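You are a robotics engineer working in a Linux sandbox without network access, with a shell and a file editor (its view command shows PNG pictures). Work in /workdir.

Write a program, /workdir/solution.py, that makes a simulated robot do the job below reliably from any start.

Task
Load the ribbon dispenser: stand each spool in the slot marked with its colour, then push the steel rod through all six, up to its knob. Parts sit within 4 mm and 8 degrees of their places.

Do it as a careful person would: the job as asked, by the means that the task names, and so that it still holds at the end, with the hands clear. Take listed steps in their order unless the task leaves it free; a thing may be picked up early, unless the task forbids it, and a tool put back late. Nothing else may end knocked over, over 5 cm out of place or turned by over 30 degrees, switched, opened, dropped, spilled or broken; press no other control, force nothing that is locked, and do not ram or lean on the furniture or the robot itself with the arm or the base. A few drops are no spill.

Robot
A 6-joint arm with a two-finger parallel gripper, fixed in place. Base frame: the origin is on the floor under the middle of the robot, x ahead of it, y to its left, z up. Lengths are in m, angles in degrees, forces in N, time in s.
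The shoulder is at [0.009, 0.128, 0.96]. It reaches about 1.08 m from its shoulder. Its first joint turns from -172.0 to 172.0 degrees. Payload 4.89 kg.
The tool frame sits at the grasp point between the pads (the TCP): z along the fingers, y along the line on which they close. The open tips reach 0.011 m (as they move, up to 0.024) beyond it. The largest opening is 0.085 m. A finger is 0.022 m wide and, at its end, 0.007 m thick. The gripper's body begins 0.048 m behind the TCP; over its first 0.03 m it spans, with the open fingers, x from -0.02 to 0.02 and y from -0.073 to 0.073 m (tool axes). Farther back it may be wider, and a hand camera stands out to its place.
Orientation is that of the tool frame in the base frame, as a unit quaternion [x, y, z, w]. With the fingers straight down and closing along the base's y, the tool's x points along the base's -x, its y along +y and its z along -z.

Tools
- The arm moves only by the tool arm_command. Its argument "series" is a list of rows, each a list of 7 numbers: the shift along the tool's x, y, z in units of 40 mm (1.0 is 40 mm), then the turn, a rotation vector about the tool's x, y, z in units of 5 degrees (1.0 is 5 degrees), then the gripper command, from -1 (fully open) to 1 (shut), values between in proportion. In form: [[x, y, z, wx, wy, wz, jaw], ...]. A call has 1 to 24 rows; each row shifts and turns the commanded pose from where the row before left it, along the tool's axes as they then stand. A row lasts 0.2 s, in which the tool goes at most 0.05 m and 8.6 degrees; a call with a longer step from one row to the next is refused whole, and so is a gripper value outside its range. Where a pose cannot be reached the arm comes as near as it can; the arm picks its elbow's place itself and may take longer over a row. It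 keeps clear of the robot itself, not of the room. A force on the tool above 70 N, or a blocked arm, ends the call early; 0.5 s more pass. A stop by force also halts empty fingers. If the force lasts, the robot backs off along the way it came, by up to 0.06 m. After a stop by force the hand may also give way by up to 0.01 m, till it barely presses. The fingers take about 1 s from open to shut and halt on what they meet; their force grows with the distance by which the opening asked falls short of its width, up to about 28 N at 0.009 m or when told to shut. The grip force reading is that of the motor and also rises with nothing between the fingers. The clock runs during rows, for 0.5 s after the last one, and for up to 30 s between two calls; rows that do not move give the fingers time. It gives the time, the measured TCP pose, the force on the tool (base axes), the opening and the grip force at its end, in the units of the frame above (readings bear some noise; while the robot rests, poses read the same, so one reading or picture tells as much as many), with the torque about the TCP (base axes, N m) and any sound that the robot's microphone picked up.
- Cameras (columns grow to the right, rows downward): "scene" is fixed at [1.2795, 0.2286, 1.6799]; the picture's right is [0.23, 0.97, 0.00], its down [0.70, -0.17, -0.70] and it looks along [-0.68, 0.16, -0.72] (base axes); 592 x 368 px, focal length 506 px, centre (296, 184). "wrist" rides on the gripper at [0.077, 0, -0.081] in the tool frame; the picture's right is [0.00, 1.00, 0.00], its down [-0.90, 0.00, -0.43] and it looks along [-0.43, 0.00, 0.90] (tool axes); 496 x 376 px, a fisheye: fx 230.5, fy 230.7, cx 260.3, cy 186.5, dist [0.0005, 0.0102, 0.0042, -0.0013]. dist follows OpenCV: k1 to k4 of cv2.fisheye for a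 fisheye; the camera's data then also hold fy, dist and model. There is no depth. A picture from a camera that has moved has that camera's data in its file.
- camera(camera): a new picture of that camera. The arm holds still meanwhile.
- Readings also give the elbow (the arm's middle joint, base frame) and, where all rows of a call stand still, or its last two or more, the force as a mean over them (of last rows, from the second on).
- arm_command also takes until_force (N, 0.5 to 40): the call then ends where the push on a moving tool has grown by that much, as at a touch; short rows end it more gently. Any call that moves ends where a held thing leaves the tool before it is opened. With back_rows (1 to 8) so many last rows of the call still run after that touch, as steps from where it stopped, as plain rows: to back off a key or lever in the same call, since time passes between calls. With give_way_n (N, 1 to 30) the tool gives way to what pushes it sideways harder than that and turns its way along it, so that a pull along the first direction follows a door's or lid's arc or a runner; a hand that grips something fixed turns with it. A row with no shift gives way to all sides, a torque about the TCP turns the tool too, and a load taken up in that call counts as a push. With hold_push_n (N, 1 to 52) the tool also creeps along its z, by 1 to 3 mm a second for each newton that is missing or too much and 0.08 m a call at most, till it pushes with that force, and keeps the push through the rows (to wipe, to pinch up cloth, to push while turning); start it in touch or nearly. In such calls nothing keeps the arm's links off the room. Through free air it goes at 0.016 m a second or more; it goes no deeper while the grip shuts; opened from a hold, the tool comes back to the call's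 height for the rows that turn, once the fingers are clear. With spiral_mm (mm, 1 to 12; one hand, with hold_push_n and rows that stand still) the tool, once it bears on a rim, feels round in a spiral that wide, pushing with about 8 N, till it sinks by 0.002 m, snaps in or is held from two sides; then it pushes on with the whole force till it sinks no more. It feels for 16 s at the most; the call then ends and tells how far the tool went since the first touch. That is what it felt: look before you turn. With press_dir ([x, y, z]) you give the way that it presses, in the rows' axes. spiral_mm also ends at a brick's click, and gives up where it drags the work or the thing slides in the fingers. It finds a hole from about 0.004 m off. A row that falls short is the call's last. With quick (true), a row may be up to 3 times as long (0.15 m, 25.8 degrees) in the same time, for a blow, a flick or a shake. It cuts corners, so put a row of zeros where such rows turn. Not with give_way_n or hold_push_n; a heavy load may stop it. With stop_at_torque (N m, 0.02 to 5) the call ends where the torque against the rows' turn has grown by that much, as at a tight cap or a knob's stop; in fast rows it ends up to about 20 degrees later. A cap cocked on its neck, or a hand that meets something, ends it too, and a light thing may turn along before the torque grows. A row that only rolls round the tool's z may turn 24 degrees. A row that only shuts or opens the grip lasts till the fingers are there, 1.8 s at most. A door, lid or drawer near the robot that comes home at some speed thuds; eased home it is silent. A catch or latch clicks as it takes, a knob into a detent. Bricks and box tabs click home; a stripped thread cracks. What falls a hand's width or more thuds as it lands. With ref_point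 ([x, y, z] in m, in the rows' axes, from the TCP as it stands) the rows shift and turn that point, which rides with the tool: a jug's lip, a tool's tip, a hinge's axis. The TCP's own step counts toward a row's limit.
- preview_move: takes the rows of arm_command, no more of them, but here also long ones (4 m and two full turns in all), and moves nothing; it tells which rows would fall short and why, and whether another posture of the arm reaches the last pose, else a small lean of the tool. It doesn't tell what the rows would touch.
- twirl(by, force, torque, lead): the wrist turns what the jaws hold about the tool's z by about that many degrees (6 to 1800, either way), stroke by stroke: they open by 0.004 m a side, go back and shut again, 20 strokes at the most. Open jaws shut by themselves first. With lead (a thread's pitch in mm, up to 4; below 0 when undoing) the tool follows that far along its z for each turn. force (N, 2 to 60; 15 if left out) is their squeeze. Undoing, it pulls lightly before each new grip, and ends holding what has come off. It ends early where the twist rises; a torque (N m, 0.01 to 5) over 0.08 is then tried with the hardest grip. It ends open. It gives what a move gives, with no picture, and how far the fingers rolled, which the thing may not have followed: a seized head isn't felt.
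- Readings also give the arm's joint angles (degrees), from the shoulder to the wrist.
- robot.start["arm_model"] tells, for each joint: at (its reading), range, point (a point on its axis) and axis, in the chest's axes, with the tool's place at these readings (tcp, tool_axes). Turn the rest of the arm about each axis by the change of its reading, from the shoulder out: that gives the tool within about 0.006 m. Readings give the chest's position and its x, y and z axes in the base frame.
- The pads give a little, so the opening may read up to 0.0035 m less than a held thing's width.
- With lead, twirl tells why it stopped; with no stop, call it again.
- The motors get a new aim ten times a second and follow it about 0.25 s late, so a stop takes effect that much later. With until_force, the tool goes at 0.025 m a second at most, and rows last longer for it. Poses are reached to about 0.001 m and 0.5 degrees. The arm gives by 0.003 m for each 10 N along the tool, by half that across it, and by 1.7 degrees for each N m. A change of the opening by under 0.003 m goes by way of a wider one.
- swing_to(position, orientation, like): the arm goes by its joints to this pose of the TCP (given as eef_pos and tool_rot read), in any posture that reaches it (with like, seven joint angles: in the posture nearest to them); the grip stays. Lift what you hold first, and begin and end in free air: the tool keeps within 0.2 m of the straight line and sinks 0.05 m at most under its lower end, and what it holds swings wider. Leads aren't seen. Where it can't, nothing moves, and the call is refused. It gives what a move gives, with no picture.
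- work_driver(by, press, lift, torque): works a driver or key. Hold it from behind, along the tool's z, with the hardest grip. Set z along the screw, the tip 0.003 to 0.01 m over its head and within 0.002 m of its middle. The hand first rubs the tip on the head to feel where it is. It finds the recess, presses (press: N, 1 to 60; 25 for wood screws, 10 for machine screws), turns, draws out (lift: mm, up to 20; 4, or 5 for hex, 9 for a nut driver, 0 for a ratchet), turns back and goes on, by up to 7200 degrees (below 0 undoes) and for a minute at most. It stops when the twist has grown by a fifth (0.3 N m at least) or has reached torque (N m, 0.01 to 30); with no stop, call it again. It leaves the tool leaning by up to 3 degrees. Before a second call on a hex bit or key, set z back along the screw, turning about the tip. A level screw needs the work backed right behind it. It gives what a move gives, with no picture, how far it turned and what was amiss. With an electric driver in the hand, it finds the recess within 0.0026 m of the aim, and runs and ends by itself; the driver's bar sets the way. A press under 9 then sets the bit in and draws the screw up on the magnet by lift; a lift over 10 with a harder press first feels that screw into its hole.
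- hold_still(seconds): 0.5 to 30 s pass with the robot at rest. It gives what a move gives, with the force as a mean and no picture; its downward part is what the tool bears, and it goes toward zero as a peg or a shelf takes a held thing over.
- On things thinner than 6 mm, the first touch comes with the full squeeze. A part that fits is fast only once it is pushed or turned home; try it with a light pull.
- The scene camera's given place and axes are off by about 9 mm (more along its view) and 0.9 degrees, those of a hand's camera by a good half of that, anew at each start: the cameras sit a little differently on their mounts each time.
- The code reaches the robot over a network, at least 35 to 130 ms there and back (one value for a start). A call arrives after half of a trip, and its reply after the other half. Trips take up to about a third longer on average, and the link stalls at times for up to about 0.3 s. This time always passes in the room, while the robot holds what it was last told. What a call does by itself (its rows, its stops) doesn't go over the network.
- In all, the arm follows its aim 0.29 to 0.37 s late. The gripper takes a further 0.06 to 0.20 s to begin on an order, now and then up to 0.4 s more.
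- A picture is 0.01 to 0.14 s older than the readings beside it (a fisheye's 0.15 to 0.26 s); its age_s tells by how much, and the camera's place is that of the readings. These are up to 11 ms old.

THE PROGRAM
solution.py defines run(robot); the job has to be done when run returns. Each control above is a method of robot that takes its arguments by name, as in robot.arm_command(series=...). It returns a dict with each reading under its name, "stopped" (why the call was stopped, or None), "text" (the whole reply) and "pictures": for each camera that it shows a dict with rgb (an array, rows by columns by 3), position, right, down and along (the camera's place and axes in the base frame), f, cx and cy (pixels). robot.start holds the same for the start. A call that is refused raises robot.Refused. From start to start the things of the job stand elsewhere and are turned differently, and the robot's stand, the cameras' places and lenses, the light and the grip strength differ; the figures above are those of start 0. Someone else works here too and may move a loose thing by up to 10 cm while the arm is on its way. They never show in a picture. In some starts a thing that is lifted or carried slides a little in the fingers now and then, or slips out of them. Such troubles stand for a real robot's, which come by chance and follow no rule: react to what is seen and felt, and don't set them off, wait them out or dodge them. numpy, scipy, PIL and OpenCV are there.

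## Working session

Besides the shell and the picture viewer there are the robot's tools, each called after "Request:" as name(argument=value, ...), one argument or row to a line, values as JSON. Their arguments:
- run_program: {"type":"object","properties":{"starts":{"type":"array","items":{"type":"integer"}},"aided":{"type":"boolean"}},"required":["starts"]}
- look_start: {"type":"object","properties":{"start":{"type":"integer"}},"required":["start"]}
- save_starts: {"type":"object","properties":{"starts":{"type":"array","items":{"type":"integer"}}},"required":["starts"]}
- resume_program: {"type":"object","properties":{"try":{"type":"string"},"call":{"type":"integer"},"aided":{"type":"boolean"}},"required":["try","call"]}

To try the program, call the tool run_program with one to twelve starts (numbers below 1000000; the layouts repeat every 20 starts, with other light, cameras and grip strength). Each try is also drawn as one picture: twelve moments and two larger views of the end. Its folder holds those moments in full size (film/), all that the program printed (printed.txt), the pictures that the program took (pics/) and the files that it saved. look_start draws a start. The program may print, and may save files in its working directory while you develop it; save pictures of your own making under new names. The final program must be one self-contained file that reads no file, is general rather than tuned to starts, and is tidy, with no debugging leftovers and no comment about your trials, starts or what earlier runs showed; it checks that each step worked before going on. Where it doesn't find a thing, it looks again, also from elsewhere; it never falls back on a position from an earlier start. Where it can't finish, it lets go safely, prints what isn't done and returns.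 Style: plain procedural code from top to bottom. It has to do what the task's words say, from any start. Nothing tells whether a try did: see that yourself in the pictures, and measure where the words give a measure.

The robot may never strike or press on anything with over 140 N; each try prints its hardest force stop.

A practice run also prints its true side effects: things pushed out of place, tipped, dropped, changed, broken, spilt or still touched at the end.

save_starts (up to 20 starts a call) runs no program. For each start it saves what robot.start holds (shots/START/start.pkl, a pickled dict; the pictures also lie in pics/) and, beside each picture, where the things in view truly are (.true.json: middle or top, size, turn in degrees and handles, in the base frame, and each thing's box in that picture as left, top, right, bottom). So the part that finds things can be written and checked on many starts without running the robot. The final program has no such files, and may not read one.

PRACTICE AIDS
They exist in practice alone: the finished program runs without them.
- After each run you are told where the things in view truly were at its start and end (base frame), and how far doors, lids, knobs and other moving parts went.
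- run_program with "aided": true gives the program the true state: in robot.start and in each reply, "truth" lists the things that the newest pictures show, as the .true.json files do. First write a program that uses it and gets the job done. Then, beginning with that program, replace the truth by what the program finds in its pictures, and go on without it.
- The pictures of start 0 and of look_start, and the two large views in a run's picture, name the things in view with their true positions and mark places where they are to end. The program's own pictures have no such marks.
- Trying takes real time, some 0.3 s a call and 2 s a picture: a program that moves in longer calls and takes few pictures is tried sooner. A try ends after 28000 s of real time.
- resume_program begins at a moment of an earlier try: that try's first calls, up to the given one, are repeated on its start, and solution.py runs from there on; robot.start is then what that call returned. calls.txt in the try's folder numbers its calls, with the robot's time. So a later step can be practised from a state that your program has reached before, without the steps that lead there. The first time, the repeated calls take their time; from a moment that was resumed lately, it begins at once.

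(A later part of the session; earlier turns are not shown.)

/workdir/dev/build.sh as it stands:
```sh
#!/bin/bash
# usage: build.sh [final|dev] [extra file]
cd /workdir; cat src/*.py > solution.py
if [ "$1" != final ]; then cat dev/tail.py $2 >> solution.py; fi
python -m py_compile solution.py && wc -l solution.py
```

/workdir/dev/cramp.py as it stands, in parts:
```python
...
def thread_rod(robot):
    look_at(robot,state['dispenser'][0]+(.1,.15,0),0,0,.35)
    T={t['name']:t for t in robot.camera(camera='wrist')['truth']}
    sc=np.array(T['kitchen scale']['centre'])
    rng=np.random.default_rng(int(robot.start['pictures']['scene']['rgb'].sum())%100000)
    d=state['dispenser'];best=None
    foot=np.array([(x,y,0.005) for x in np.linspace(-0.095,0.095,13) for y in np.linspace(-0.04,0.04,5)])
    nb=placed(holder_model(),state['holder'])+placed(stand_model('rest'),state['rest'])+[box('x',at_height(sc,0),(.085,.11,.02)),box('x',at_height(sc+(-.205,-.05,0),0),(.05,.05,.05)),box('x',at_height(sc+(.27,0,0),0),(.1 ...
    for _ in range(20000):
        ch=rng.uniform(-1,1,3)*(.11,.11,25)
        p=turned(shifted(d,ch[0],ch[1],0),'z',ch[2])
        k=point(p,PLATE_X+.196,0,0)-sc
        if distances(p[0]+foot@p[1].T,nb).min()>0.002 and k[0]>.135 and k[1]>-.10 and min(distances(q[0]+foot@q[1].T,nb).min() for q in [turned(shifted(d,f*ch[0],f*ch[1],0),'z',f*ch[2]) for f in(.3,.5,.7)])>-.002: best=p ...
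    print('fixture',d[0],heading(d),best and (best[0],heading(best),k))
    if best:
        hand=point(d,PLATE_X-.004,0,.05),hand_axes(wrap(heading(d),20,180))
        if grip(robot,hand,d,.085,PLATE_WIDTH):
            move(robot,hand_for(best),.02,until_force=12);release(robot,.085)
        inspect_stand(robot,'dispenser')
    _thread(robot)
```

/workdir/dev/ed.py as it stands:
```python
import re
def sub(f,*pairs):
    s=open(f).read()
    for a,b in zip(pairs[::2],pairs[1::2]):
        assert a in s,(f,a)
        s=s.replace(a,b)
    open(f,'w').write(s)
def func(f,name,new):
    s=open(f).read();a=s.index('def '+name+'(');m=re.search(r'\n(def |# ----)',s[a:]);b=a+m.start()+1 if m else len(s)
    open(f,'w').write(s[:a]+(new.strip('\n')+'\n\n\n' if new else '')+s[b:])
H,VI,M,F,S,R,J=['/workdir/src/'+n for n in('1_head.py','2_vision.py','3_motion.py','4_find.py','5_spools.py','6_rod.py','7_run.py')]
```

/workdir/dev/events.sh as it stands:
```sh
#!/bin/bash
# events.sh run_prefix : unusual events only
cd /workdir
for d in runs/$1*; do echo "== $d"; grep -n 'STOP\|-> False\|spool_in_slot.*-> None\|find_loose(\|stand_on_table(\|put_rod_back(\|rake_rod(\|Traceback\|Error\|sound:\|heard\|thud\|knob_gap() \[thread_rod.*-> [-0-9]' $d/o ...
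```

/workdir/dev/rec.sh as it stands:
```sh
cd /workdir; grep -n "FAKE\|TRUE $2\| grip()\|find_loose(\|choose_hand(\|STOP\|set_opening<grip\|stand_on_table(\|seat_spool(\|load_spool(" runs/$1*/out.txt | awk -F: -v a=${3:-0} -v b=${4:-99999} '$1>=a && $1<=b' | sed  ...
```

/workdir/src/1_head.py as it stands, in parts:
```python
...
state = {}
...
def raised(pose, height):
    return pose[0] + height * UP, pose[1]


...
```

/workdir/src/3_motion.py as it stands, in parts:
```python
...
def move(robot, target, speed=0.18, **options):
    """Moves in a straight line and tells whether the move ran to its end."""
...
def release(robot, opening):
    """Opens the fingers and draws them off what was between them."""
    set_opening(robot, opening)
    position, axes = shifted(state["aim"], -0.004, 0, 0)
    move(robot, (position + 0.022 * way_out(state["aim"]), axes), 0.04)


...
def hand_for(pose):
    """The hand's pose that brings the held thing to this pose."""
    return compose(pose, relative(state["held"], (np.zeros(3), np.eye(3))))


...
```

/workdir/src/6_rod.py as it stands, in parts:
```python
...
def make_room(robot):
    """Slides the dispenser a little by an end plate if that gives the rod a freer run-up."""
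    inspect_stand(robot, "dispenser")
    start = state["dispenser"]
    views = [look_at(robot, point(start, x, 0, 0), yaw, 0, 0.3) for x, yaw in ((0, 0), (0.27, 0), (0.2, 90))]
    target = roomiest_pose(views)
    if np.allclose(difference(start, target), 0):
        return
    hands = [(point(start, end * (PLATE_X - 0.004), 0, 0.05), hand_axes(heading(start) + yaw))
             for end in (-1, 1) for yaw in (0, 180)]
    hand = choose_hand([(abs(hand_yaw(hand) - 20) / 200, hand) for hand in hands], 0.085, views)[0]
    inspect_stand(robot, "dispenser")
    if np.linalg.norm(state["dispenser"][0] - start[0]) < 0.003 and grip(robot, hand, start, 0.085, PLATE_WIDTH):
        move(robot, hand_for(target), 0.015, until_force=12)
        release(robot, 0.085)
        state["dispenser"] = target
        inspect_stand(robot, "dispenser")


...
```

Request:
run_program(
  starts=[713,703,704,717,718,715],
  aided=true,
)

```text
start 713: the program ran to its end; ended at 355 s after 137 calls; force stops 0; side effects: none; picture: runs/059_start713/film.png
truly, at the start (base frame, m): ribbon dispenser middle [0.402, 0.482, 0.733], turned 28.0 degrees; red spool middle [0.689, 0.449, 0.736], turned -91.0 degrees; gold spool middle [0.741, 0.448, 0.736], turned -91.0 degrees; green spool middle [0.611, 0.45, 0.736], turned -91.0 degrees; pink spool middle [0.715, 0.449, 0.736], turned -91.0 degrees; blue spool middle [0.637, 0.449, 0.736], turned -91.0 degrees; white spool middle [0.663, 0.449, 0.736], turned -91.0 degrees; steel rod middle [0.384, 0.359, 0.725], turned -98.0 degrees
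truly, at the end (base frame, m): ribbon dispenser middle [0.412, 0.481, 0.733], turned 27.0 degrees; red spool middle [0.355, 0.451, 0.746], turned 117.0 degrees; gold spool middle [0.377, 0.463, 0.746], turned -63.0 degrees; green spool middle [0.4, 0.475, 0.746], turned -63.0 degrees; pink spool middle [0.423, 0.487, 0.746], turned -63.0 degrees; blue spool middle [0.446, 0.499, 0.746], turned -63.0 degrees; white spool middle [0.47, 0.511, 0.746], turned -63.0 degrees; steel rod middle [0.425, 0.487, 0.745], turned -59.0 degrees; tally counter count key middle [0.394, 0.642, 0.755], slid to -0.0 (shut 0.0, open 0.005); tally counter clear key middle [0.36, 0.642, 0.755], slid to -0.0 (shut 0.0, open 0.005); tally counter middle [0.38, 0.63, 0.728], turned 180.0 degrees; kitchen scale tare button middle [0.64, 0.594, 0.724], slid to -0.0 (shut 0.0, open 0.002); kitchen scale middle [0.585, 0.68, 0.714], turned 0.0 degrees; spool holder middle [0.676, 0.449, 0.714], turned -1.0 degrees; rod rest middle [0.383, 0.358, 0.716], turned -8.0 degrees; small dish middle [0.38, 0.76, 0.718], turned 180.0 degrees
truly, parts that move: tally counter count key slides from 0 (shut) to 5 (open) mm: -0 at the start, -0 to -0 on the way, -0 at the end; kitchen scale tare button slides from 0 (shut) to 2 (open) mm: -0 at the start, -0 to -0 on the way, -0 at the end; tally counter clear key slides from 0 (shut) to 5 (open) mm: -0 at the start, -0 to -0 on the way, -0 at the end
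fixture [0.4 0.5 0.7] 28.039067732396333 (array([0.5, 0.5, 0.7]), np.float64(23.866912512875572), array([ 0.2, -0.1, -0. ]))
Done: six spools stand in their slots and the rod is in up to its knob.

start 703: the program ran to its end; ended at 516 s after 191 calls; force stops 0; side effects: none; picture: runs/059_start703/film.png
truly, at the start (base frame, m): ribbon dispenser middle [0.546, 0.608, 0.733], turned 7.0 degrees; red spool middle [0.686, 0.499, 0.736], turned -90.0 degrees; gold spool middle [0.738, 0.499, 0.736], turned -90.0 degrees; green spool middle [0.608, 0.499, 0.736], turned -90.0 degrees; pink spool middle [0.712, 0.499, 0.736], turned -90.0 degrees; blue spool middle [0.634, 0.499, 0.736], turned -90.0 degrees; white spool middle [0.66, 0.499, 0.736], turned -90.0 degrees; steel rod middle [0.442, 0.495, 0.725], turned -83.0 degrees
truly, at the end (base frame, m): ribbon dispenser middle [0.555, 0.603, 0.733], turned 10.0 degrees; red spool middle [0.49, 0.592, 0.746], turned -80.0 degrees; gold spool middle [0.516, 0.597, 0.746], turned -80.0 degrees; green spool middle [0.541, 0.601, 0.746], turned -80.0 degrees; pink spool middle [0.568, 0.605, 0.746], turned 100.0 degrees; blue spool middle [0.595, 0.609, 0.746], turned 100.0 degrees; white spool middle [0.619, 0.615, 0.746], turned -80.0 degrees; steel rod middle [0.568, 0.605, 0.745], turned 99.0 degrees; kitchen scale tare button middle [0.69, 0.694, 0.724], slid to -0.0 (shut 0.0, open 0.002); spool holder middle [0.673, 0.5, 0.714], turned 1.0 degrees; kitchen scale middle [0.635, 0.78, 0.714], turned 0.0 degrees; tally counter count key middle [0.444, 0.742, 0.755], slid to -0.0 (shut 0.0, open 0.005); tally counter middle [0.43, 0.73, 0.728], turned 180.0 degrees; gold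 elastic cord middle [0.824, 0.752, 0.71]; tally counter clear key middle [0.41, 0.742, 0.755], slid to -0.0 (shut 0.0, open 0.005); rod rest middle [0.441, 0.494, 0.716], turned 7.0 degrees
truly, parts that move: tally counter clear key slides from 0 (shut) to 5 (open) mm: -0 at the start, -0 to -0 on the way, -0 at the end; tally counter count key slides from 0 (shut) to 5 (open) mm: -0 at the start, -0 to -0 on the way, -0 at the end; kitchen scale tare button slides from 0 (shut) to 2 (open) mm: -0 at the start, -0 to -0 on the way, -0 at the end
fixture [0.5 0.6 0.7] 7.128754674498831 (array([0.6, 0.6, 0.7]), np.float64(22.608106029308765), array([ 0.2, -0.1, -0. ]))
Done: six spools stand in their slots and the rod is in up to its knob.

start 704: the program ran to its end; ended at 478 s after 185 calls; force stops 0; side effects: none; picture: runs/059_start704/film.png
truly, at the start (base frame, m): ribbon dispenser middle [0.537, 0.525, 0.733], turned 2.0 degrees; red spool middle [0.713, 0.42, 0.736], turned -100.0 degrees; gold spool middle [0.765, 0.411, 0.736], turned -100.0 degrees; green spool middle [0.637, 0.434, 0.736], turned -100.0 degrees; pink spool middle [0.739, 0.415, 0.736], turned -100.0 degrees; blue spool middle [0.662, 0.429, 0.736], turned -100.0 degrees; white spool middle [0.688, 0.425, 0.736], turned -100.0 degrees; steel rod middle [0.45, 0.417, 0.725], turned -103.0 degrees
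truly, at the end (base frame, m): ribbon dispenser middle [0.522, 0.513, 0.733], turned 3.0 degrees; red spool middle [0.457, 0.51, 0.746], turned -88.0 degrees; gold spool middle [0.484, 0.511, 0.746], turned -87.0 degrees; green spool middle [0.509, 0.513, 0.746], turned -87.0 degrees; pink spool middle [0.535, 0.514, 0.746], turned -87.0 degrees; blue spool middle [0.561, 0.515, 0.746], turned -87.0 degrees; white spool middle [0.588, 0.517, 0.746], turned -87.0 degrees; steel rod middle [0.536, 0.513, 0.745], turned 92.0 degrees; kitchen scale tare button middle [0.69, 0.644, 0.724], slid to -0.0 (shut 0.0, open 0.002); spool holder middle [0.7, 0.422, 0.714], turned -10.0 degrees; kitchen scale middle [0.635, 0.73, 0.714], turned 0.0 degrees; rod rest middle [0.449, 0.418, 0.716], turned -14.0 degrees; tally counter middle [0.43, 0.68, 0.728], turned 180.0 degrees; tied ribbon middle [0.829, 0.75, 0.713], its own corners [[0.821, 0.73, 0.716], [0.834, 0.743, 0.712], [0.873, 0.814, 0.709], [0.821, 0.73, 0.713]], 100% lying open; small dish middle [0.43, 0.81, 0.718], turned 180.0 degrees; tied ribbon middle [0.919, 0.732, 0.714], its own corners [[0.927, 0.753, 0.716], [0.914, 0.74, 0.712], [0.883, 0.669, 0.709], [0.927, 0.753, 0.713]], 100% lying open
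truly, parts that move: tally counter count key slides from 0 (shut) to 5 (open) mm: -0 at the start, -0 to -0 on the way, -0 at the end; tally counter clear key slides from 0 (shut) to 5 (open) mm: -0 at the start, -0 to -0 on the way, -0 at the end; kitchen scale tare button slides from 0 (shut) to 2 (open) mm: -0 at the start, -0 to -0 on the way, -0 at the end
fixture [0.5 0.5 0.7] 1.8656743146367614 (array([0.5, 0.5, 0.7]), np.float64(23.66056200315895), array([ 0.2, -0.1, -0. ]))
Done: six spools stand in their slots and the rod is in up to its knob.

start 717: the program ran to its end; ended at 334 s after 128 calls; force stops 0; side effects: none; picture: runs/059_start717/film.png
truly, at the start (base frame, m): ribbon dispenser middle [0.318, 0.535, 0.733], turned 9.0 degrees; red spool middle [0.544, 0.51, 0.736], turned -117.0 degrees; gold spool middle [0.59, 0.486, 0.736], turned -117.0 degrees; green spool middle [0.474, 0.545, 0.736], turned -117.0 degrees; pink spool middle [0.567, 0.498, 0.736], turned -117.0 degrees; blue spool middle [0.497, 0.533, 0.736], turned -117.0 degrees; white spool middle [0.521, 0.522, 0.736], turned -117.0 degrees; steel rod middle [0.366, 0.403, 0.725], turned -97.0 degrees; tally counter clear key middle [0.26, 0.692, 0.755], slid to -0.0 (shut 0.0, open 0.005); tally counter count key middle [0.294, 0.692, 0.755], slid to -0.0 (shut 0.0, open 0.005); tally counter middle [0.28, 0.68, 0.728], turned 180.0 degrees; small dish middle [0.28, 0.81, 0.718], turned 180.0 degrees; rod rest middle [0.365, 0.402, 0.716], turned -7.0 degrees; kitchen scale middle [0.485, 0.73, 0.714], turned 0.0 degrees; marker cap middle [0.27, 0.91, 0.714], turned 150.0 degrees; kitchen scale tare button middle [0.54, 0.644, 0.724], slid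 to -0.0 (shut 0.0, open 0.002)
truly, at the end (base frame, m): ribbon dispenser middle [0.317, 0.535, 0.733], turned 9.0 degrees; red spool middle [0.253, 0.526, 0.746], turned -81.0 degrees; gold spool middle [0.278, 0.53, 0.746], turned -81.0 degrees; green spool middle [0.303, 0.534, 0.746], turned -81.0 degrees; pink spool middle [0.328, 0.538, 0.746], turned -81.0 degrees; blue spool middle [0.354, 0.542, 0.746], turned -81.0 degrees; white spool middle [0.381, 0.546, 0.746], turned -81.0 degrees; steel rod middle [0.33, 0.537, 0.745], turned 91.0 degrees; tally counter count key middle [0.294, 0.692, 0.755], slid to -0.0 (shut 0.0, open 0.005); spool holder middle [0.532, 0.516, 0.714], turned -26.0 degrees; kitchen scale tare button middle [0.54, 0.644, 0.724], slid to -0.0 (shut 0.0, open 0.002); tally counter clear key middle [0.26, 0.692, 0.755], slid to -0.0 (shut 0.0, open 0.005); tally counter middle [0.28, 0.68, 0.728], turned 180.0 degrees; rod rest middle [0.365, 0.402, 0.716], turned -7.0 degrees; kitchen scale middle [0.485, 0.73, 0.714], turned 0.0 degrees; small dish middle [0.28, 0.81, 0.718], turned 180.0 degrees
truly, parts that move: tally counter clear key slides from 0 (shut) to 5 (open) mm: -0 at the start, -0 to -0 on the way, -0 at the end; tally counter count key slides from 0 (shut) to 5 (open) mm: -0 at the start, -0 to -0 on the way, -0 at the end; kitchen scale tare button slides from 0 (shut) to 2 (open) mm: -0 at the start, -0 to -0 on the way, -0 at the end
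fixture [0.3 0.5 0.7] 8.821831441123274 None
Done: six spools stand in their slots and the rod is in up to its knob.

start 718: the program ran to its end; ended at 320 s after 128 calls; force stops 0; side effects: none; picture: runs/059_start718/film.png
truly, at the start (base frame, m): ribbon dispenser middle [0.309, 0.487, 0.733], turned 13.0 degrees; red spool middle [0.533, 0.484, 0.736], turned -105.0 degrees; gold spool middle [0.583, 0.471, 0.736], turned -105.0 degrees; green spool middle [0.457, 0.505, 0.736], turned -105.0 degrees; pink spool middle [0.558, 0.478, 0.736], turned -105.0 degrees; blue spool middle [0.482, 0.498, 0.736], turned -105.0 degrees; white spool middle [0.507, 0.491, 0.736], turned -105.0 degrees; steel rod middle [0.379, 0.393, 0.725], turned -92.0 degrees
truly, at the end (base frame, m): ribbon dispenser middle [0.309, 0.487, 0.733], turned 13.0 degrees; red spool middle [0.246, 0.474, 0.746], turned -77.0 degrees; gold spool middle [0.271, 0.479, 0.746], turned -77.0 degrees; green spool middle [0.295, 0.485, 0.746], turned -77.0 degrees; pink spool middle [0.323, 0.491, 0.746], turned -77.0 degrees; blue spool middle [0.348, 0.497, 0.746], turned -77.0 degrees; white spool middle [0.372, 0.503, 0.746], turned -77.0 degrees; steel rod middle [0.322, 0.49, 0.745], turned -75.0 degrees; tally counter count key middle [0.294, 0.642, 0.755], slid to -0.0 (shut 0.0, open 0.005); spool holder middle [0.52, 0.488, 0.714], turned -15.0 degrees; tally counter clear key middle [0.26, 0.642, 0.755], slid to -0.0 (shut 0.0, open 0.005); tally counter middle [0.28, 0.63, 0.728], turned 180.0 degrees; rod rest middle [0.378, 0.392, 0.716], turned -2.0 degrees; kitchen scale tare button middle [0.54, 0.594, 0.724], slid to -0.0 (shut 0.0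, open 0.002); kitchen scale middle [0.485, 0.68, 0.714], turned 0.0 degrees; small dish middle [0.28, 0.76, 0.718], turned 180.0 degrees
truly, parts that move: kitchen scale tare button slides from 0 (shut) to 2 (open) mm: -0 at the start, -0 to -0 on the way, -0 at the end; tally counter count key slides from 0 (shut) to 5 (open) mm: -0 at the start, -0 to -0 on the way, -0 at the end; tally counter clear key slides from 0 (shut) to 5 (open) mm: -0 at the start, -0 to -0 on the way, -0 at the end
fixture [0.3 0.5 0.7] 12.957879239215297 None
Done: six spools stand in their slots and the rod is in up to its knob.

start 715: the program ran to its end; ended at 356 s after 137 calls; force stops 0; side effects: none; picture: runs/059_start715/film.png
truly, at the start (base frame, m): ribbon dispenser middle [0.337, 0.536, 0.733], turned 6.0 degrees; red spool middle [0.574, 0.426, 0.736], turned -90.0 degrees; gold spool middle [0.626, 0.425, 0.736], turned -90.0 degrees; green spool middle [0.496, 0.426, 0.736], turned -90.0 degrees; pink spool middle [0.6, 0.425, 0.736], turned -90.0 degrees; blue spool middle [0.522, 0.426, 0.736], turned -90.0 degrees; white spool middle [0.548, 0.426, 0.736], turned -90.0 degrees; steel rod middle [0.324, 0.396, 0.725], turned -87.0 degrees; spool holder middle [0.561, 0.425, 0.714], turned 0.0 degrees; rod rest middle [0.324, 0.395, 0.716], turned 3.0 degrees
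truly, at the end (base frame, m): ribbon dispenser middle [0.353, 0.537, 0.733], turned 10.0 degrees; red spool middle [0.289, 0.526, 0.746], turned -80.0 degrees; gold spool middle [0.314, 0.53, 0.746], turned -80.0 degrees; green spool middle [0.34, 0.535, 0.746], turned -79.0 degrees; pink spool middle [0.365, 0.54, 0.746], turned -80.0 degrees; blue spool middle [0.39, 0.545, 0.746], turned -80.0 degrees; white spool middle [0.417, 0.55, 0.746], turned -79.0 degrees; steel rod middle [0.366, 0.539, 0.745], turned -75.0 degrees; tally counter count key middle [0.344, 0.692, 0.755], slid to -0.0 (shut 0.0, open 0.005); tally counter clear key middle [0.31, 0.692, 0.755], slid to -0.0 (shut 0.0, open 0.005); tally counter middle [0.33, 0.68, 0.728], turned 180.0 degrees; kitchen scale tare button middle [0.59, 0.644, 0.724], slid to -0.0 (shut 0.0, open 0.002); kitchen scale middle [0.535, 0.73, 0.714], turned 0.0 degrees; spool holder middle [0.561, 0.427, 0.714], turned -1.0 degrees; rod rest middle [0.324, 0.395, 0.716], turned 3.0 degrees; small dish middle [0.33, 0.81, 0.718], turned 180.0 degrees
truly, parts that move: tally counter count key slides from 0 (shut) to 5 (open) mm: -0 at the start, -0 to -0 on the way, -0 at the end; kitchen scale tare button slides from 0 (shut) to 2 (open) mm: -0 at the start, -0 to -0 on the way, -0 at the end; tally counter clear key slides from 0 (shut) to 5 (open) mm: -0 at the start, -0 to -0 on the way, -0 at the end
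fixture [0.3 0.5 0.7] 6.414496930270292 (array([0.4, 0.5, 0.7]), np.float64(24.694171354645842), array([ 0.2, -0.1, -0. ]))
Done: six spools stand in their slots and the rod is in up to its knob.
```

```bash
cd /workdir && for s in 713 704; do echo == $s; awk '/load_spool\(blue\)/{p=1} p' runs/059_start$s/out.txt | grep -v 'soundness\|spool_in_slot\|TRUE .* spool\|^PIC\|travel<look_at' | sed 's/  */ /g; s/: the force on the tool//' | cut -c1-170 | head -$([ $s = 713 ] && echo 16 || echo 80); done; for s in 715 703; do echo == $s;  grep 'move<thread_rod\|make_room\|roomiest' runs/059_start$s/out.txt | grep -v '^PIC\|soundness'| sed 's/  */ /g; s/: the force on the tool//' | cut -c1-170; done
```

```text
== 713
 load_spool(blue) [do_job] -> None 2.6s 
 follow_stand(dispenser) [inspect_stand<do_job] -> True 1.0s <[401.9 482.2 705. ] 28.0 0.0>
t267.9 move<travel<lower n13 [477.6 522.8 820.5] err[0.2 0.4 0.5] F[-0.2, 0.03, 0.02] gap85.2 
t272.0 move<lower<grip n17 [475.8 522.2 755.7] err[-1.6 -0.2 0.7] F[-0.13, 0.03, 0.01] gap85.2 
t274.3 set_opening<grip<thread_rod n1 [476.1 522.2 756. ] err F[0.14, -1.58, 0.62] gap68.0 
 grip() [thread_rod<do_job] -> True 0.0s <[84.3 -0. 50.9] 180.0 0.1>
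t276.0 move<thread_rod<do_job n24 [488.5 520.1 755.4] err[-79.7 16.5 -0.6] F[4.4, 0.4, 0.9] gap68.0 STOP stopped in row 6 changed by as much as was aske
t277.4 set_opening<release<thread_rod n1 [486.9 520.3 755.7] err F[0.95, -0.06, -0.36] gap85.4 
t279.7 move<release<thread_rod n8 [490.6 521.8 777.1] err[-1.5 -0.1 -0.3] F[-0.13, 0.13, 0.21] gap85.4 
t281.9 move<rise<travel n7 [490. 522.3 820.4] err[-1.3 0.5 0.4] F[0.12, -0.17, 0.32] gap85.4 
 TRUE ribbon dispenser [0.413, 0.482, 0.733] 27.0 0 tool [-23.2 -5.5 108.7]
 follow_stand(dispenser) [inspect_stand<thread_rod<do_job] -> True 0.7s <[413.2 481.9 705. ] 27.3 0.0>
 follow_stand(rest) [inspect_stand<find_in_rest<thread_rod] -> True 0.2s <[383.4 358.4 705. ] -8.1 0.0>
 find_in_rest() [thread_rod<thread_rod<do_job] -> (<[472.5 345.9 725. ] -8.2 0.0>, ({}, {})) 0.7s 
 knob_gap() [thread_rod<thread_rod<do_job] -> None 0.0s 
 knob_gap() [grasp_rod<thread_rod<thread_rod] -> None 0.0s 
== 704
 load_spool(blue) [do_job] -> None 3.0s 
 follow_stand(dispenser) [inspect_stand<do_job] -> True 1.0s <[536.5 525.3 705.5] 1.9 0.0>
t254.9 move<travel<lower n14 [620.7 527.5 821.4] err[-1.2 -0.6 0.9] F[0.09, -0.11, -0.18] gap85.2 
t259.0 move<lower<grip n17 [622. 527.7 757.1] err[ 0.1 -0.4 1.6] F[-0.22, -0.04, -0.04] gap85.2 
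t261.1 set_opening<grip<thread_rod n1 [622.1 527.9 757.4] err F[0.01, 0.05, 0.32] gap67.8 
 grip() [thread_rod<do_job] -> True 0.0s <[85.8 -0. 51.7] 179.6 0.1>
t264.2 move<thread_rod<do_job n12 [627.7 563.4 757.6] err[-0.7 -0.1 0.2] F[-1.67, 0.65, -1.67] gap67.8 
t265.5 set_opening<release<thread_rod n1 [628.1 563.6 759.4] err F[-0.24, -0.14, -0.77] gap85.1 
t267.8 move<release<thread_rod n8 [631.6 564.9 781. ] err[-0.5 -0.1 1.6] F[0.05, 0.16, -0.02] gap85.1 
t269.9 move<rise<travel n7 [631.4 564.9 821.6] err[-0.7 -0.1 1.1] F[-0.13, -0.13, 0.16] gap85.1 
 TRUE ribbon dispenser [0.548, 0.531, 0.733] 22.0 0 tool [-25.4 4.9 108.4]
 follow_stand(dispenser) [inspect_stand<thread_rod<do_job] -> False 0.8s <[536.5 525.3 705.5] 1.9 0.0>
 spot_stand(dispenser) [find_stand<inspect_stand<thread_rod] -> <[548.7 530.3 705.5] 22.2 0.0> 7.3s 
 follow_stand(dispenser) [inspect_stand<thread_rod<do_job] -> True 0.8s <[548.5 530.7 705.5] 22.1 0.0>
 follow_stand(rest) [inspect_stand<find_in_rest<thread_rod] -> True 0.2s <[449.2 416.9 705.5] -13.4 0.0>
 find_in_rest() [thread_rod<thread_rod<do_job] -> (<[536.8 396.6 725.5] -13.4 0.0>, ({}, {})) 0.7s 
 knob_gap() [thread_rod<thread_rod<do_job] -> None 0.0s 
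 knob_gap() [grasp_rod<thread_rod<thread_rod] -> None 0.0s 
 choose_hand() [rolled_clear<grasp_rod<thread_rod] -> (<[532.3 402.1 737.5] 175.3 -22.5>, <[536.8 396.6 725.5] -13.4 0.0>) 0.0s 
t300.6 move<travel<lower n11 [539. 431.3 821.3] err[-0.3 -0.2 0.8] F[0.5, 0.1, 0.16] gap28.5 
t305.9 move<lower<grip n23 [532.4 401.8 738.7] err[ 0.1 -0.3 1.2] F[0.18, 0.21, -0.13] gap28.5 
t307.2 set_opening<grip<grasp_rod n1 [532.4 401.9 738.8] err F[-0.16, -0.04, 0.02] gap19.6 
 grip() [grasp_rod<thread_rod<thread_rod] -> True 0.0s <[ 0.7 0. 15. ] -179.9 24.3>
 grasp_rod() [thread_rod<thread_rod<do_job] -> True 0.1s 
t310.3 move<rise<enter_rod n12 [532.1 401.8 822.2] err[-0.2 -0.3 1.7] F[-0.24, -0.09, -0.6] gap19.6 
 TRUE steel rod [0.601, 0.54, 0.863] -168.0 129 tool [ 82.4 0.6 -20.5]
 follow_stand(dispenser) [check_dispenser<enter_rod<thread_rod] -> True 0.7s <[548.4 531. 705.5] 22.0 0.0>
 choose_hand() [rolled_clear<feel_tip<enter_rod] -> (<[777.8 623.8 791.4] -157.8 -24.3>, <[783. 625.8 777.5] 22.0 0.0>) 0.0s 
t317.5 move<feel_tip<enter_rod n12 [777.9 622.4 842.8] err[ 0.1 -1.4 1.4] F[0.49, -0.01, -0.8] gap19.6 
t322.0 move<feel_tip<enter_rod n24 [777.9 623.6 791.8] err[ 0.1 -0.2 15.4] F[-0.9, 0.7, 0.0] gap19.6 STOP stopped in row 20 changed by as much as was ask
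t324.1 move<feel_tip<enter_rod n7 [778. 623.6 802. ] err[0.1 0. 0.2] F[0.19, -0.07, -0.54] gap19.6 
 feel_tip() [enter_rod<thread_rod<thread_rod] -> True 0.0s <[ 0.7 0. 15. ] -179.9 24.2>
 choose_hand() [rolled_clear<enter_rod<thread_rod] -> (<[807.9 636. 760.4] -157.8 -24.2>, <[813.1 638. 746.5] 22.0 0.0>) 0.1s 
t326.4 move<enter_rod<thread_rod n8 [807.2 636.1 799.7] err[-0.7 0.1 -0.7] F[0.11, -0.18, -0.61] gap19.6 
t329.3 move<enter_rod<thread_rod n12 [807.8 636.4 764.1] err[-0.1 0.4 3.7] F[-0.4, -0.4, 0.9] gap19.6 STOP stopped in row 11 changed by as much as was ask
 enter_rod() [thread_rod<thread_rod<do_job] -> False 0.9s 
t331.6 move<rise<travel n8 [807.7 636.6 820.7] err[-0.1 0.2 0.2] F[-0.02, 0.18, -0.57] gap19.6 
t336.4 move<travel<put_rod_back n21 [531.7 397.2 820.3] err[ 0.3 -0.2 -0.2] F[0.19, 0.14, -0.88] gap19.6 
 TRUE steel rod [0.451, 0.417, 0.807] 84.0 91 tool [ 81.2 0.6 -21.9]
 follow_stand(rest) [put_rod_back<thread_rod<thread_rod] -> True 0.1s <[447.3 418. 705.5] -14.2 0.0>
 choose_hand() [rolled_clear<put_rod_back<thread_rod] -> (<[529.8 399.7 739.2] 170.4 -23.8>, <[534.6 395.9 725.5] -14.2 0.0>) 0.0s 
t338.9 move<travel<lower n7 [529.3 399.7 821. ] err[-0.5 0. 0.5] F[0.3, -0.14, -1.04] gap19.6 
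t343.8 move<lower<put_rod_back n21 [529.9 400.4 739.9] err[0.1 0.7 0.7] F[0.06, -0.17, -0.61] gap19.6 
t344.8 set_opening<release<put_rod_back n1 [529.9 400.4 740. ] err F[-0.15, -0.09, -0.37] gap29.5 
t347.1 move<release<put_rod_back n8 [535.1 404.1 762.8] err[0.7 1.1 0.2] F[0.06, 0.12, 0.22] gap29.5 
 put_rod_back() [thread_rod<thread_rod<do_job] -> None 0.2s 
t349.4 move<rise<thread_rod n8 [533.6 403.8 820.2] err[-0.9 0.6 -0.3] F[-0.04, -0.02, 0.02] gap29.5 
 TRUE steel rod [0.448, 0.419, 0.725] -104.0 90 tool [114.7 -67.1 153.5]
 follow_stand(dispenser) [inspect_stand<make_room<thread_rod] -> True 0.9s <[548.3 531.1 705.5] 22.0 0.0>
 roomiest_pose() [make_room<thread_rod<thread_rod] -> <[524.2 510.7 705.5] 2.0 0.0> 1.8s 
 choose_hand() [make_room<thread_rod<thread_rod] -> (<[469. 499.2 755.5] -158.0 0.0>) 0.0s 
 follow_stand(dispenser) [inspect_stand<make_room<thread_rod] -> True 0.6s <[548.1 531.3 705.5] 21.9 0.0>
t372.9 move<travel<lower n10 [468.8 499.3 821.5] err[-0.2 0.1 1. ] F[-0.28, 0.1, 0.1] gap85.3 
t376.9 move<lower<grip n17 [469.7 499.6 757.8] err[0.7 0.4 2.3] F[0.18, 0.04, -0.03] gap85.3 
t378.8 set_opening<grip<make_room n1 [469.7 499.2 757.9] err F[-0.15, 1.48, 0.29] gap67.9 
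 grip() [make_room<thread_rod<thread_rod] -> True 0.0s <[-84.9 -0. 52.3] -179.9 -0.1>
t383.0 move<make_room<thread_rod n13 [439.8 508.7 758.6] err[0.4 1.2 0.7] F[0.42, 0.86, -1.09] gap67.9 
t385.2 set_opening<release<make_room n1 [439.5 508.8 759.8] err F[0.08, 0.08, -0.61] gap85.1 
t387.4 move<release<make_room n8 [443.6 507.5 781.2] err[ 0.1 -0.1 1.2] F[-0.56, -0.03, -0.28] gap85.1 
t389.5 move<rise<travel n7 [443.6 507.8 821.4] err[0.1 0.2 0.9] F[0.07, -0.01, 0.18] gap85.1 
 TRUE ribbon dispenser [0.524, 0.514, 0.733] 3.0 0 tool [-14.5 2.6 110.6]
 follow_stand(dispenser) [inspect_stand<make_room<thread_rod] -> True 0.6s <[524.1 513.7 705.5] 3.2 0.0>
 make_room() [thread_rod<thread_rod<do_job] -> None 4.5s 
 find_loose(rod) [thread_rod<thread_rod<do_job] -> (<[535. 396.9 724.8] -14.3 0.3>, ({}, {}, {})) 13.1s 
 knob_gap() [thread_rod<thread_rod<do_job] -> None 0.0s 
 knob_gap() [grasp_rod<thread_rod<thread_rod] -> None 0.0s 
 choose_hand() [rolled_clear<grasp_rod<thread_rod] -> (<[536.1 401.5 738. ] 165.7 -0.3>, <[535. 396.9 724.8] -14.3 0.3>) 0.1s 
t419.7 move<travel<lower n9 [543.2 430.3 821.9] err[-0.3 -0.3 1.4] F[0.04, -0.18, 0.07] gap29.2 
t424.8 move<lower<grip n22 [536.8 401.9 738.8] err[0.7 0.4 0.8] F[0.04, 0.2, -0.04] gap29.2 
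t426.0 set_opening<grip<grasp_rod n1 [536.8 401.9 738.9] err F[0.32, 0.09, 0.41] gap19.5 
 grip() [grasp_rod<thread_rod<thread_rod] -> True 0.0s <[ 0.7 -0. 15. ] -179.9 0.2>
 grasp_rod() [thread_rod<thread_rod<do_job] -> True 0.1s 
t429.1 move<rise<enter_rod n12 [537. 401.1 821.4] err[ 0.9 -0.5 0.9] F[-0.07, -0.05, -0.71] gap19.5 
 TRUE steel rod [0.594, 0.518, 0.831] 155.0 106 tool [89.9 0.2 14.3]
 follow_stand(dispenser) [check_dispenser<enter_rod<thread_rod] -> True 0.6s <[524.1 513.8 705.5] 3.3 0.0>
 choose_hand() [rolled_clear<feel_tip<enter_rod] -> (<[777.3 528.5 792.5] -176.6 -0.2>, <[776.7 528.4 777.5] 3.3 0.0>) 0.0s 
t435.5 move<feel_tip<enter_rod n10 [778.1 527.7 843.2] err[ 0.8 -0.8 0.7] F[0.05, 0.0, -0.57] gap19.5 
t440.0 move<feel_tip<enter_rod n24 [778.2 528.2 790.1] err[ 0.9 -0.3 12.6] F[0.1, -0.4, -0.8] gap19.5 STOP stopped in row 20 changed by as much as was ask
t442.1 move<feel_tip<enter_rod n7 [778.3 527.6 800.8] err[ 0.1 -0.6 0.7] F[-0.27, 0.14, -0.89] gap19.5 
 feel_tip() [enter_rod<thread_rod<thread_rod] -> True 0.0s <[ 0.7 -0. 15. ] -179.9 1.0>
== 715
t273.8 move<thread_rod<do_job n24 [438.5 552.4 755.3] err[-67.7 -24.6 -0.6] F[3.1, 2.9, -0.6] gap68.0 STOP stopped in row 7 changed by as much as was aske
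== 703
t376.0 move<thread_rod<do_job n13 [642. 618.1 755.5] err[-32.1 4.5 -0.1] F[4.9, 0.3, -0.1] gap68.0 STOP stopped in row 5 changed by as much as was aske
```

```bash
cd /workdir && dev/events.sh 059_start703 30; python - <<'E'
exec(open('/workdir/dev/ed.py').read())
sub(R,'''        move(robot, hand_for(target), 0.015, until_force=12)
        release(robot, 0.085)
''','''        move(robot, raised(hand, 0.005), 0.015, until_force=15)
        move(robot, raised(hand_for(target), 0.005), 0.015, until_force=12)
        move(robot, raised(state["aim"], -0.005), 0.015, until_force=15)
        release(robot, 0.085)
''','Slides the dispenser a little by an end plate if','Lifts the dispenser by an end plate and slides it a little, if')
sub('/workdir/dev/cramp.py',"move(robot,hand_for(best),.02,until_force=12);","move(robot,raised(hand,.005),.015,until_force=15);move(robot,raised(hand_for(best),.005),.015,until_force=12);move(robot,raised(state['aim'],-.005),.015,until_force=15);")
E
dev/build.sh dev dev/cramp.py
```

```text
== runs/059_start703
183:t191.5 travel<carry_spool n13 [599.5 580.3 820.1] err[ 41.4 -29.7 -0.1] F[-0.5, 0.7, -0.4] gap0.0 STOP row 9: the held thing left the tool; the co
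205: find_loose(pink) [load_spool<do_job] -> (<[626.3 553.6 723.6] -90.1 -68.6>, ({}, {}, {})) 19.1s 
218:t254.8 lower<stand_on_table n22 [745.6 574.5 740.2] err[-0.5 0.5 4.4] F[0.6, -0.4, 0.2] gap54.1 STOP row 21
221: stand_on_table() [load_spool<do_job] -> None 0.9s 
243: find_loose(pink) [load_spool<do_job] -> (<[750.7 580. 732.7] 90.2 -0.8>, ({}, {}, {})) 14.3s 
314:t376.0 thread_rod<do_job n13 [642. 618.1 755.5] err[-32.1 4.5 -0.1] F[4.9, 0.3, -0.1] gap68.0 STOP row 5
345:t405.8 rise<enter_rod n12 [523.9 505.5 809.4] err[ -0.6 -0. -10.8] F[0.0, -0.2, -0.1] gap0.0 STOP row 9: the held thing left the tool; the command
347: enter_rod() [thread_rod<thread_rod<do_job] -> False 0.0s 
366: find_loose(rod) [thread_rod<thread_rod<do_job] -> (<[533.2 504. 725.1] 6.4 -2.5>, ({}, {}, {})) 12.8s 
383:t454.6 feel_tip<enter_rod n24 [799.1 644.4 797.1] err[-0.4 -0.6 21.9] F[0.0, -0.3, -0.8] gap19.9 STOP row 17
390:t467.1 try_hole<enter_rod n9 [810.8 641.5 760.2] err[-0.9 2.5 -7.8] F[-0.5, 0.1, -1.6] gap19.9 STOP row 3
407: knob_gap() [thread_rod<thread_rod<do_job] -> 0.013 0.0s 
431: knob_gap() [thread_rod<thread_rod<do_job] -> -0.001 0.0s 
1511 solution.py
```

Request:
run_program(
  starts=[713,723,724,715],
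  aided=true,
)

```text
start 713: the program ran to its end; ended at 507 s after 171 calls; force stops 0; side effects: bow tray was pushed out of place; picture: runs/060_start713/film.png
truly, at the start (base frame, m): ribbon dispenser middle [0.402, 0.482, 0.733], turned 28.0 degrees; red spool middle [0.689, 0.449, 0.736], turned -91.0 degrees; gold spool middle [0.741, 0.448, 0.736], turned -91.0 degrees; green spool middle [0.611, 0.45, 0.736], turned -91.0 degrees; pink spool middle [0.715, 0.449, 0.736], turned -91.0 degrees; blue spool middle [0.637, 0.449, 0.736], turned -91.0 degrees; white spool middle [0.663, 0.449, 0.736], turned -91.0 degrees; steel rod middle [0.384, 0.359, 0.725], turned -98.0 degrees
truly, at the end (base frame, m): ribbon dispenser middle [0.513, 0.479, 0.733], turned 33.0 degrees; red spool middle [0.457, 0.445, 0.746], turned -58.0 degrees; gold spool middle [0.48, 0.459, 0.746], turned -57.0 degrees; green spool middle [0.502, 0.473, 0.746], turned -57.0 degrees; pink spool middle [0.524, 0.486, 0.746], turned -57.0 degrees; blue spool middle [0.545, 0.5, 0.746], turned -57.0 degrees; white spool middle [0.568, 0.515, 0.746], turned -57.0 degrees; steel rod middle [0.542, 0.498, 0.745], turned -54.0 degrees; spool holder middle [0.675, 0.445, 0.714], turned -3.0 degrees; kitchen scale tare button middle [0.576, 0.585, 0.724], slid to -0.0 (shut 0.0, open 0.002); gold elastic cord middle [0.665, 0.578, 0.71]; ribbon bow middle [0.677, 0.609, 0.713], turned 158.0 degrees; tied ribbon middle [0.683, 0.623, 0.713], its own corners [[0.67, 0.607, 0.716], [0.686, 0.615, 0.712], [0.745, 0.671, 0.709], [0.67, 0.607, 0.713]], 100% lying open; tied ribbon middle [0.763, 0.574, 0.714], its own corners [[0.777, 0.592, 0.716], [0.761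, 0.583, 0.712], [0.71, 0.524, 0.709], [0.777, 0.592, 0.713]], 100% lying open; bow tray middle [0.764, 0.585, 0.722], turned 160.0 degrees; ribbon bow middle [0.77, 0.59, 0.713], turned -21.0 degrees
truly, parts that move: tally counter count key slides from 0 (shut) to 5 (open) mm: -0 at the start, -0 to -0 on the way, -0 at the end; kitchen scale tare button slides from 0 (shut) to 2 (open) mm: -0 at the start, -0 to -0 on the way, -0 at the end; tally counter clear key slides from 0 (shut) to 5 (open) mm: -0 at the start, -0 to -0 on the way, -0 at the end
fixture [0.4 0.5 0.7] 28.088087111332012 (array([0.5, 0.5, 0.7]), np.float64(33.32501125333497), array([ 0.2, -0. , -0. ]))
Not done (the rod was not found). Not in place: rod.

start 723: the program ran to its end; ended at 740 s after 266 calls; force stops 0; side effects: none; picture: runs/060_start723/film.png
truly, at the start (base frame, m): ribbon dispenser middle [0.546, 0.608, 0.733], turned 7.0 degrees; red spool middle [0.686, 0.499, 0.736], turned -90.0 degrees; gold spool middle [0.738, 0.499, 0.736], turned -90.0 degrees; green spool middle [0.608, 0.499, 0.736], turned -90.0 degrees; pink spool middle [0.712, 0.499, 0.736], turned -90.0 degrees; blue spool middle [0.634, 0.499, 0.736], turned -90.0 degrees; white spool middle [0.66, 0.499, 0.736], turned -90.0 degrees; steel rod middle [0.442, 0.495, 0.725], turned -83.0 degrees; rod rest middle [0.441, 0.494, 0.716], turned 7.0 degrees; spool holder middle [0.673, 0.498, 0.714], turned 0.0 degrees
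truly, at the end (base frame, m): ribbon dispenser middle [0.564, 0.578, 0.733], turned 3.0 degrees; red spool middle [0.5, 0.574, 0.746], turned 93.0 degrees; gold spool middle [0.525, 0.576, 0.746], turned -87.0 degrees; green spool middle [0.55, 0.578, 0.746], turned -87.0 degrees; pink spool middle [0.578, 0.579, 0.746], turned -87.0 degrees; blue spool middle [0.603, 0.581, 0.746], turned -87.0 degrees; white spool middle [0.63, 0.581, 0.746], turned 94.0 degrees; steel rod middle [0.577, 0.579, 0.745], turned -86.0 degrees; kitchen scale tare button middle [0.69, 0.694, 0.724], slid to -0.0 (shut 0.0, open 0.002); spool holder middle [0.673, 0.499, 0.714], turned 0.0 degrees; kitchen scale middle [0.635, 0.78, 0.714], turned 0.0 degrees; gold elastic cord middle [0.824, 0.752, 0.71]; rod rest middle [0.448, 0.497, 0.716], turned -6.0 degrees; ribbon bow middle [0.827, 0.785, 0.713], turned 175.0 degrees; tally counter middle [0.43, 0.73, 0.728], turned 180.0 degrees; tally counter clear key middle [0.41, 0.742, 0.755], slid to -0.0 (shut 0.0, open 0.005)
truly, parts that move: tally counter count key slides from 0 (shut) to 5 (open) mm: -0 at the start, -0 to -0 on the way, -0 at the end; tally counter clear key slides from 0 (shut) to 5 (open) mm: -0 at the start, -0 to -0 on the way, -0 at the end; kitchen scale tare button slides from 0 (shut) to 2 (open) mm: -0 at the start, -0 to -0 on the way, -0 at the end
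fixture [0.5 0.6 0.7] 7.0321671380600375 (array([0.6, 0.6, 0.7]), np.float64(23.10948613956951), array([ 0.2, -0.1, -0. ]))
Done: six spools stand in their slots and the rod is in up to its knob.

start 724: the program ran to its end; ended at 422 s after 142 calls; force stops 0; side effects: rib rod on the floor; picture: runs/060_start724/film.png
truly, at the start (base frame, m): ribbon dispenser middle [0.537, 0.525, 0.733], turned 2.0 degrees; red spool middle [0.713, 0.42, 0.736], turned -100.0 degrees; gold spool middle [0.765, 0.411, 0.736], turned -100.0 degrees; green spool middle [0.637, 0.434, 0.736], turned -100.0 degrees; pink spool middle [0.739, 0.415, 0.736], turned -100.0 degrees; blue spool middle [0.662, 0.429, 0.736], turned -100.0 degrees; white spool middle [0.688, 0.425, 0.736], turned -100.0 degrees; steel rod middle [0.45, 0.417, 0.725], turned -103.0 degrees; rod rest middle [0.449, 0.417, 0.716], turned -13.0 degrees
truly, at the end (base frame, m): ribbon dispenser middle [0.623, 0.536, 0.733], turned 22.0 degrees; red spool middle [0.562, 0.512, 0.746], turned -68.0 degrees; gold spool middle [0.586, 0.522, 0.746], turned -68.0 degrees; green spool middle [0.61, 0.532, 0.746], turned -67.0 degrees; pink spool middle [0.636, 0.542, 0.746], turned -68.0 degrees; blue spool middle [0.659, 0.552, 0.746], turned -68.0 degrees; white spool middle [0.682, 0.561, 0.746], turned -68.0 degrees; tally counter count key middle [0.444, 0.692, 0.755], slid to -0.0 (shut 0.0, open 0.005); tally counter clear key middle [0.41, 0.692, 0.755], slid to -0.0 (shut 0.0, open 0.005); tally counter middle [0.43, 0.68, 0.728], turned 180.0 degrees; kitchen scale tare button middle [0.69, 0.644, 0.724], slid to -0.0 (shut 0.0, open 0.002); kitchen scale middle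 [0.635, 0.73, 0.714], turned 0.0 degrees; rod rest middle [0.449, 0.417, 0.716], turned -13.0 degrees; spool holder middle [0.701, 0.422, 0.714], turned -10.0 degrees; small dish middle [0.43, 0.81, 0.718], turned 180.0 degrees; toy axle middle [0.535, 0.9, 0.71], turned 180.0 degrees
truly, parts that move: tally counter count key slides from 0 (shut) to 5 (open) mm: -0 at the start, -0 to -0 on the way, -0 at the end; kitchen scale tare button slides from 0 (shut) to 2 (open) mm: -0 at the start, -0 to -0 on the way, -0 at the end; tally counter clear key slides from 0 (shut) to 5 (open) mm: -0 at the start, -0 to -0 on the way, -0 at the end
fixture [0.5 0.5 0.7] 1.9333891014646978 (array([0.6, 0.5, 0.7]), np.float64(23.089846896963227), array([ 0.3, -0.1, -0. ]))
Not done (the rod was not found). Not in place: rod.

start 715: the program ran to its end; ended at 506 s after 190 calls; force stops 0; side effects: none; picture: runs/060_start715/film.png
truly, at the start (base frame, m): ribbon dispenser middle [0.337, 0.536, 0.733], turned 6.0 degrees; red spool middle [0.574, 0.426, 0.736], turned -90.0 degrees; gold spool middle [0.626, 0.425, 0.736], turned -90.0 degrees; green spool middle [0.496, 0.426, 0.736], turned -90.0 degrees; pink spool middle [0.6, 0.425, 0.736], turned -90.0 degrees; blue spool middle [0.522, 0.426, 0.736], turned -90.0 degrees; white spool middle [0.548, 0.426, 0.736], turned -90.0 degrees; steel rod middle [0.324, 0.396, 0.725], turned -87.0 degrees; spool holder middle [0.561, 0.425, 0.714], turned 0.0 degrees; rod rest middle [0.324, 0.395, 0.716], turned 3.0 degrees
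truly, at the end (base frame, m): ribbon dispenser middle [0.418, 0.541, 0.733], turned 11.0 degrees; red spool middle [0.353, 0.53, 0.746], turned -79.0 degrees; gold spool middle [0.38, 0.535, 0.746], turned -79.0 degrees; green spool middle [0.405, 0.54, 0.746], turned -80.0 degrees; pink spool middle [0.431, 0.544, 0.746], turned -79.0 degrees; blue spool middle [0.456, 0.549, 0.746], turned -79.0 degrees; white spool middle [0.482, 0.554, 0.746], turned -80.0 degrees; steel rod middle [0.431, 0.544, 0.745], turned 99.0 degrees; kitchen scale tare button middle [0.59, 0.644, 0.724], slid to -0.0 (shut 0.0, open 0.002); kitchen scale middle [0.535, 0.73, 0.714], turned 0.0 degrees; tally counter count key middle [0.344, 0.692, 0.755], slid to -0.0 (shut 0.0, open 0.005); spool holder middle [0.561, 0.426, 0.714], turned 0.0 degrees; tally counter middle [0.33, 0.68, 0.728], turned 180.0 degrees; gold elastic cord middle [0.724, 0.702, 0.71]; rod rest middle [0.323, 0.394, 0.716], turned 2.0 degrees; ribbon bow middle [0.727, 0.735, 0.713], turned 175.0 degrees
truly, parts that move: tally counter count key slides from 0 (shut) to 5 (open) mm: -0 at the start, -0 to -0 on the way, -0 at the end; kitchen scale tare button slides from 0 (shut) to 2 (open) mm: -0 at the start, -0 to -0 on the way, -0 at the end; tally counter clear key slides from 0 (shut) to 5 (open) mm: -0 at the start, -0 to -0 on the way, -0 at the end
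fixture [0.3 0.5 0.7] 6.415829536910882 (array([0.4, 0.5, 0.7]), np.float64(24.69550396128643), array([ 0.2, -0.1, -0. ]))
Done: six spools stand in their slots and the rod is in up to its knob.
```

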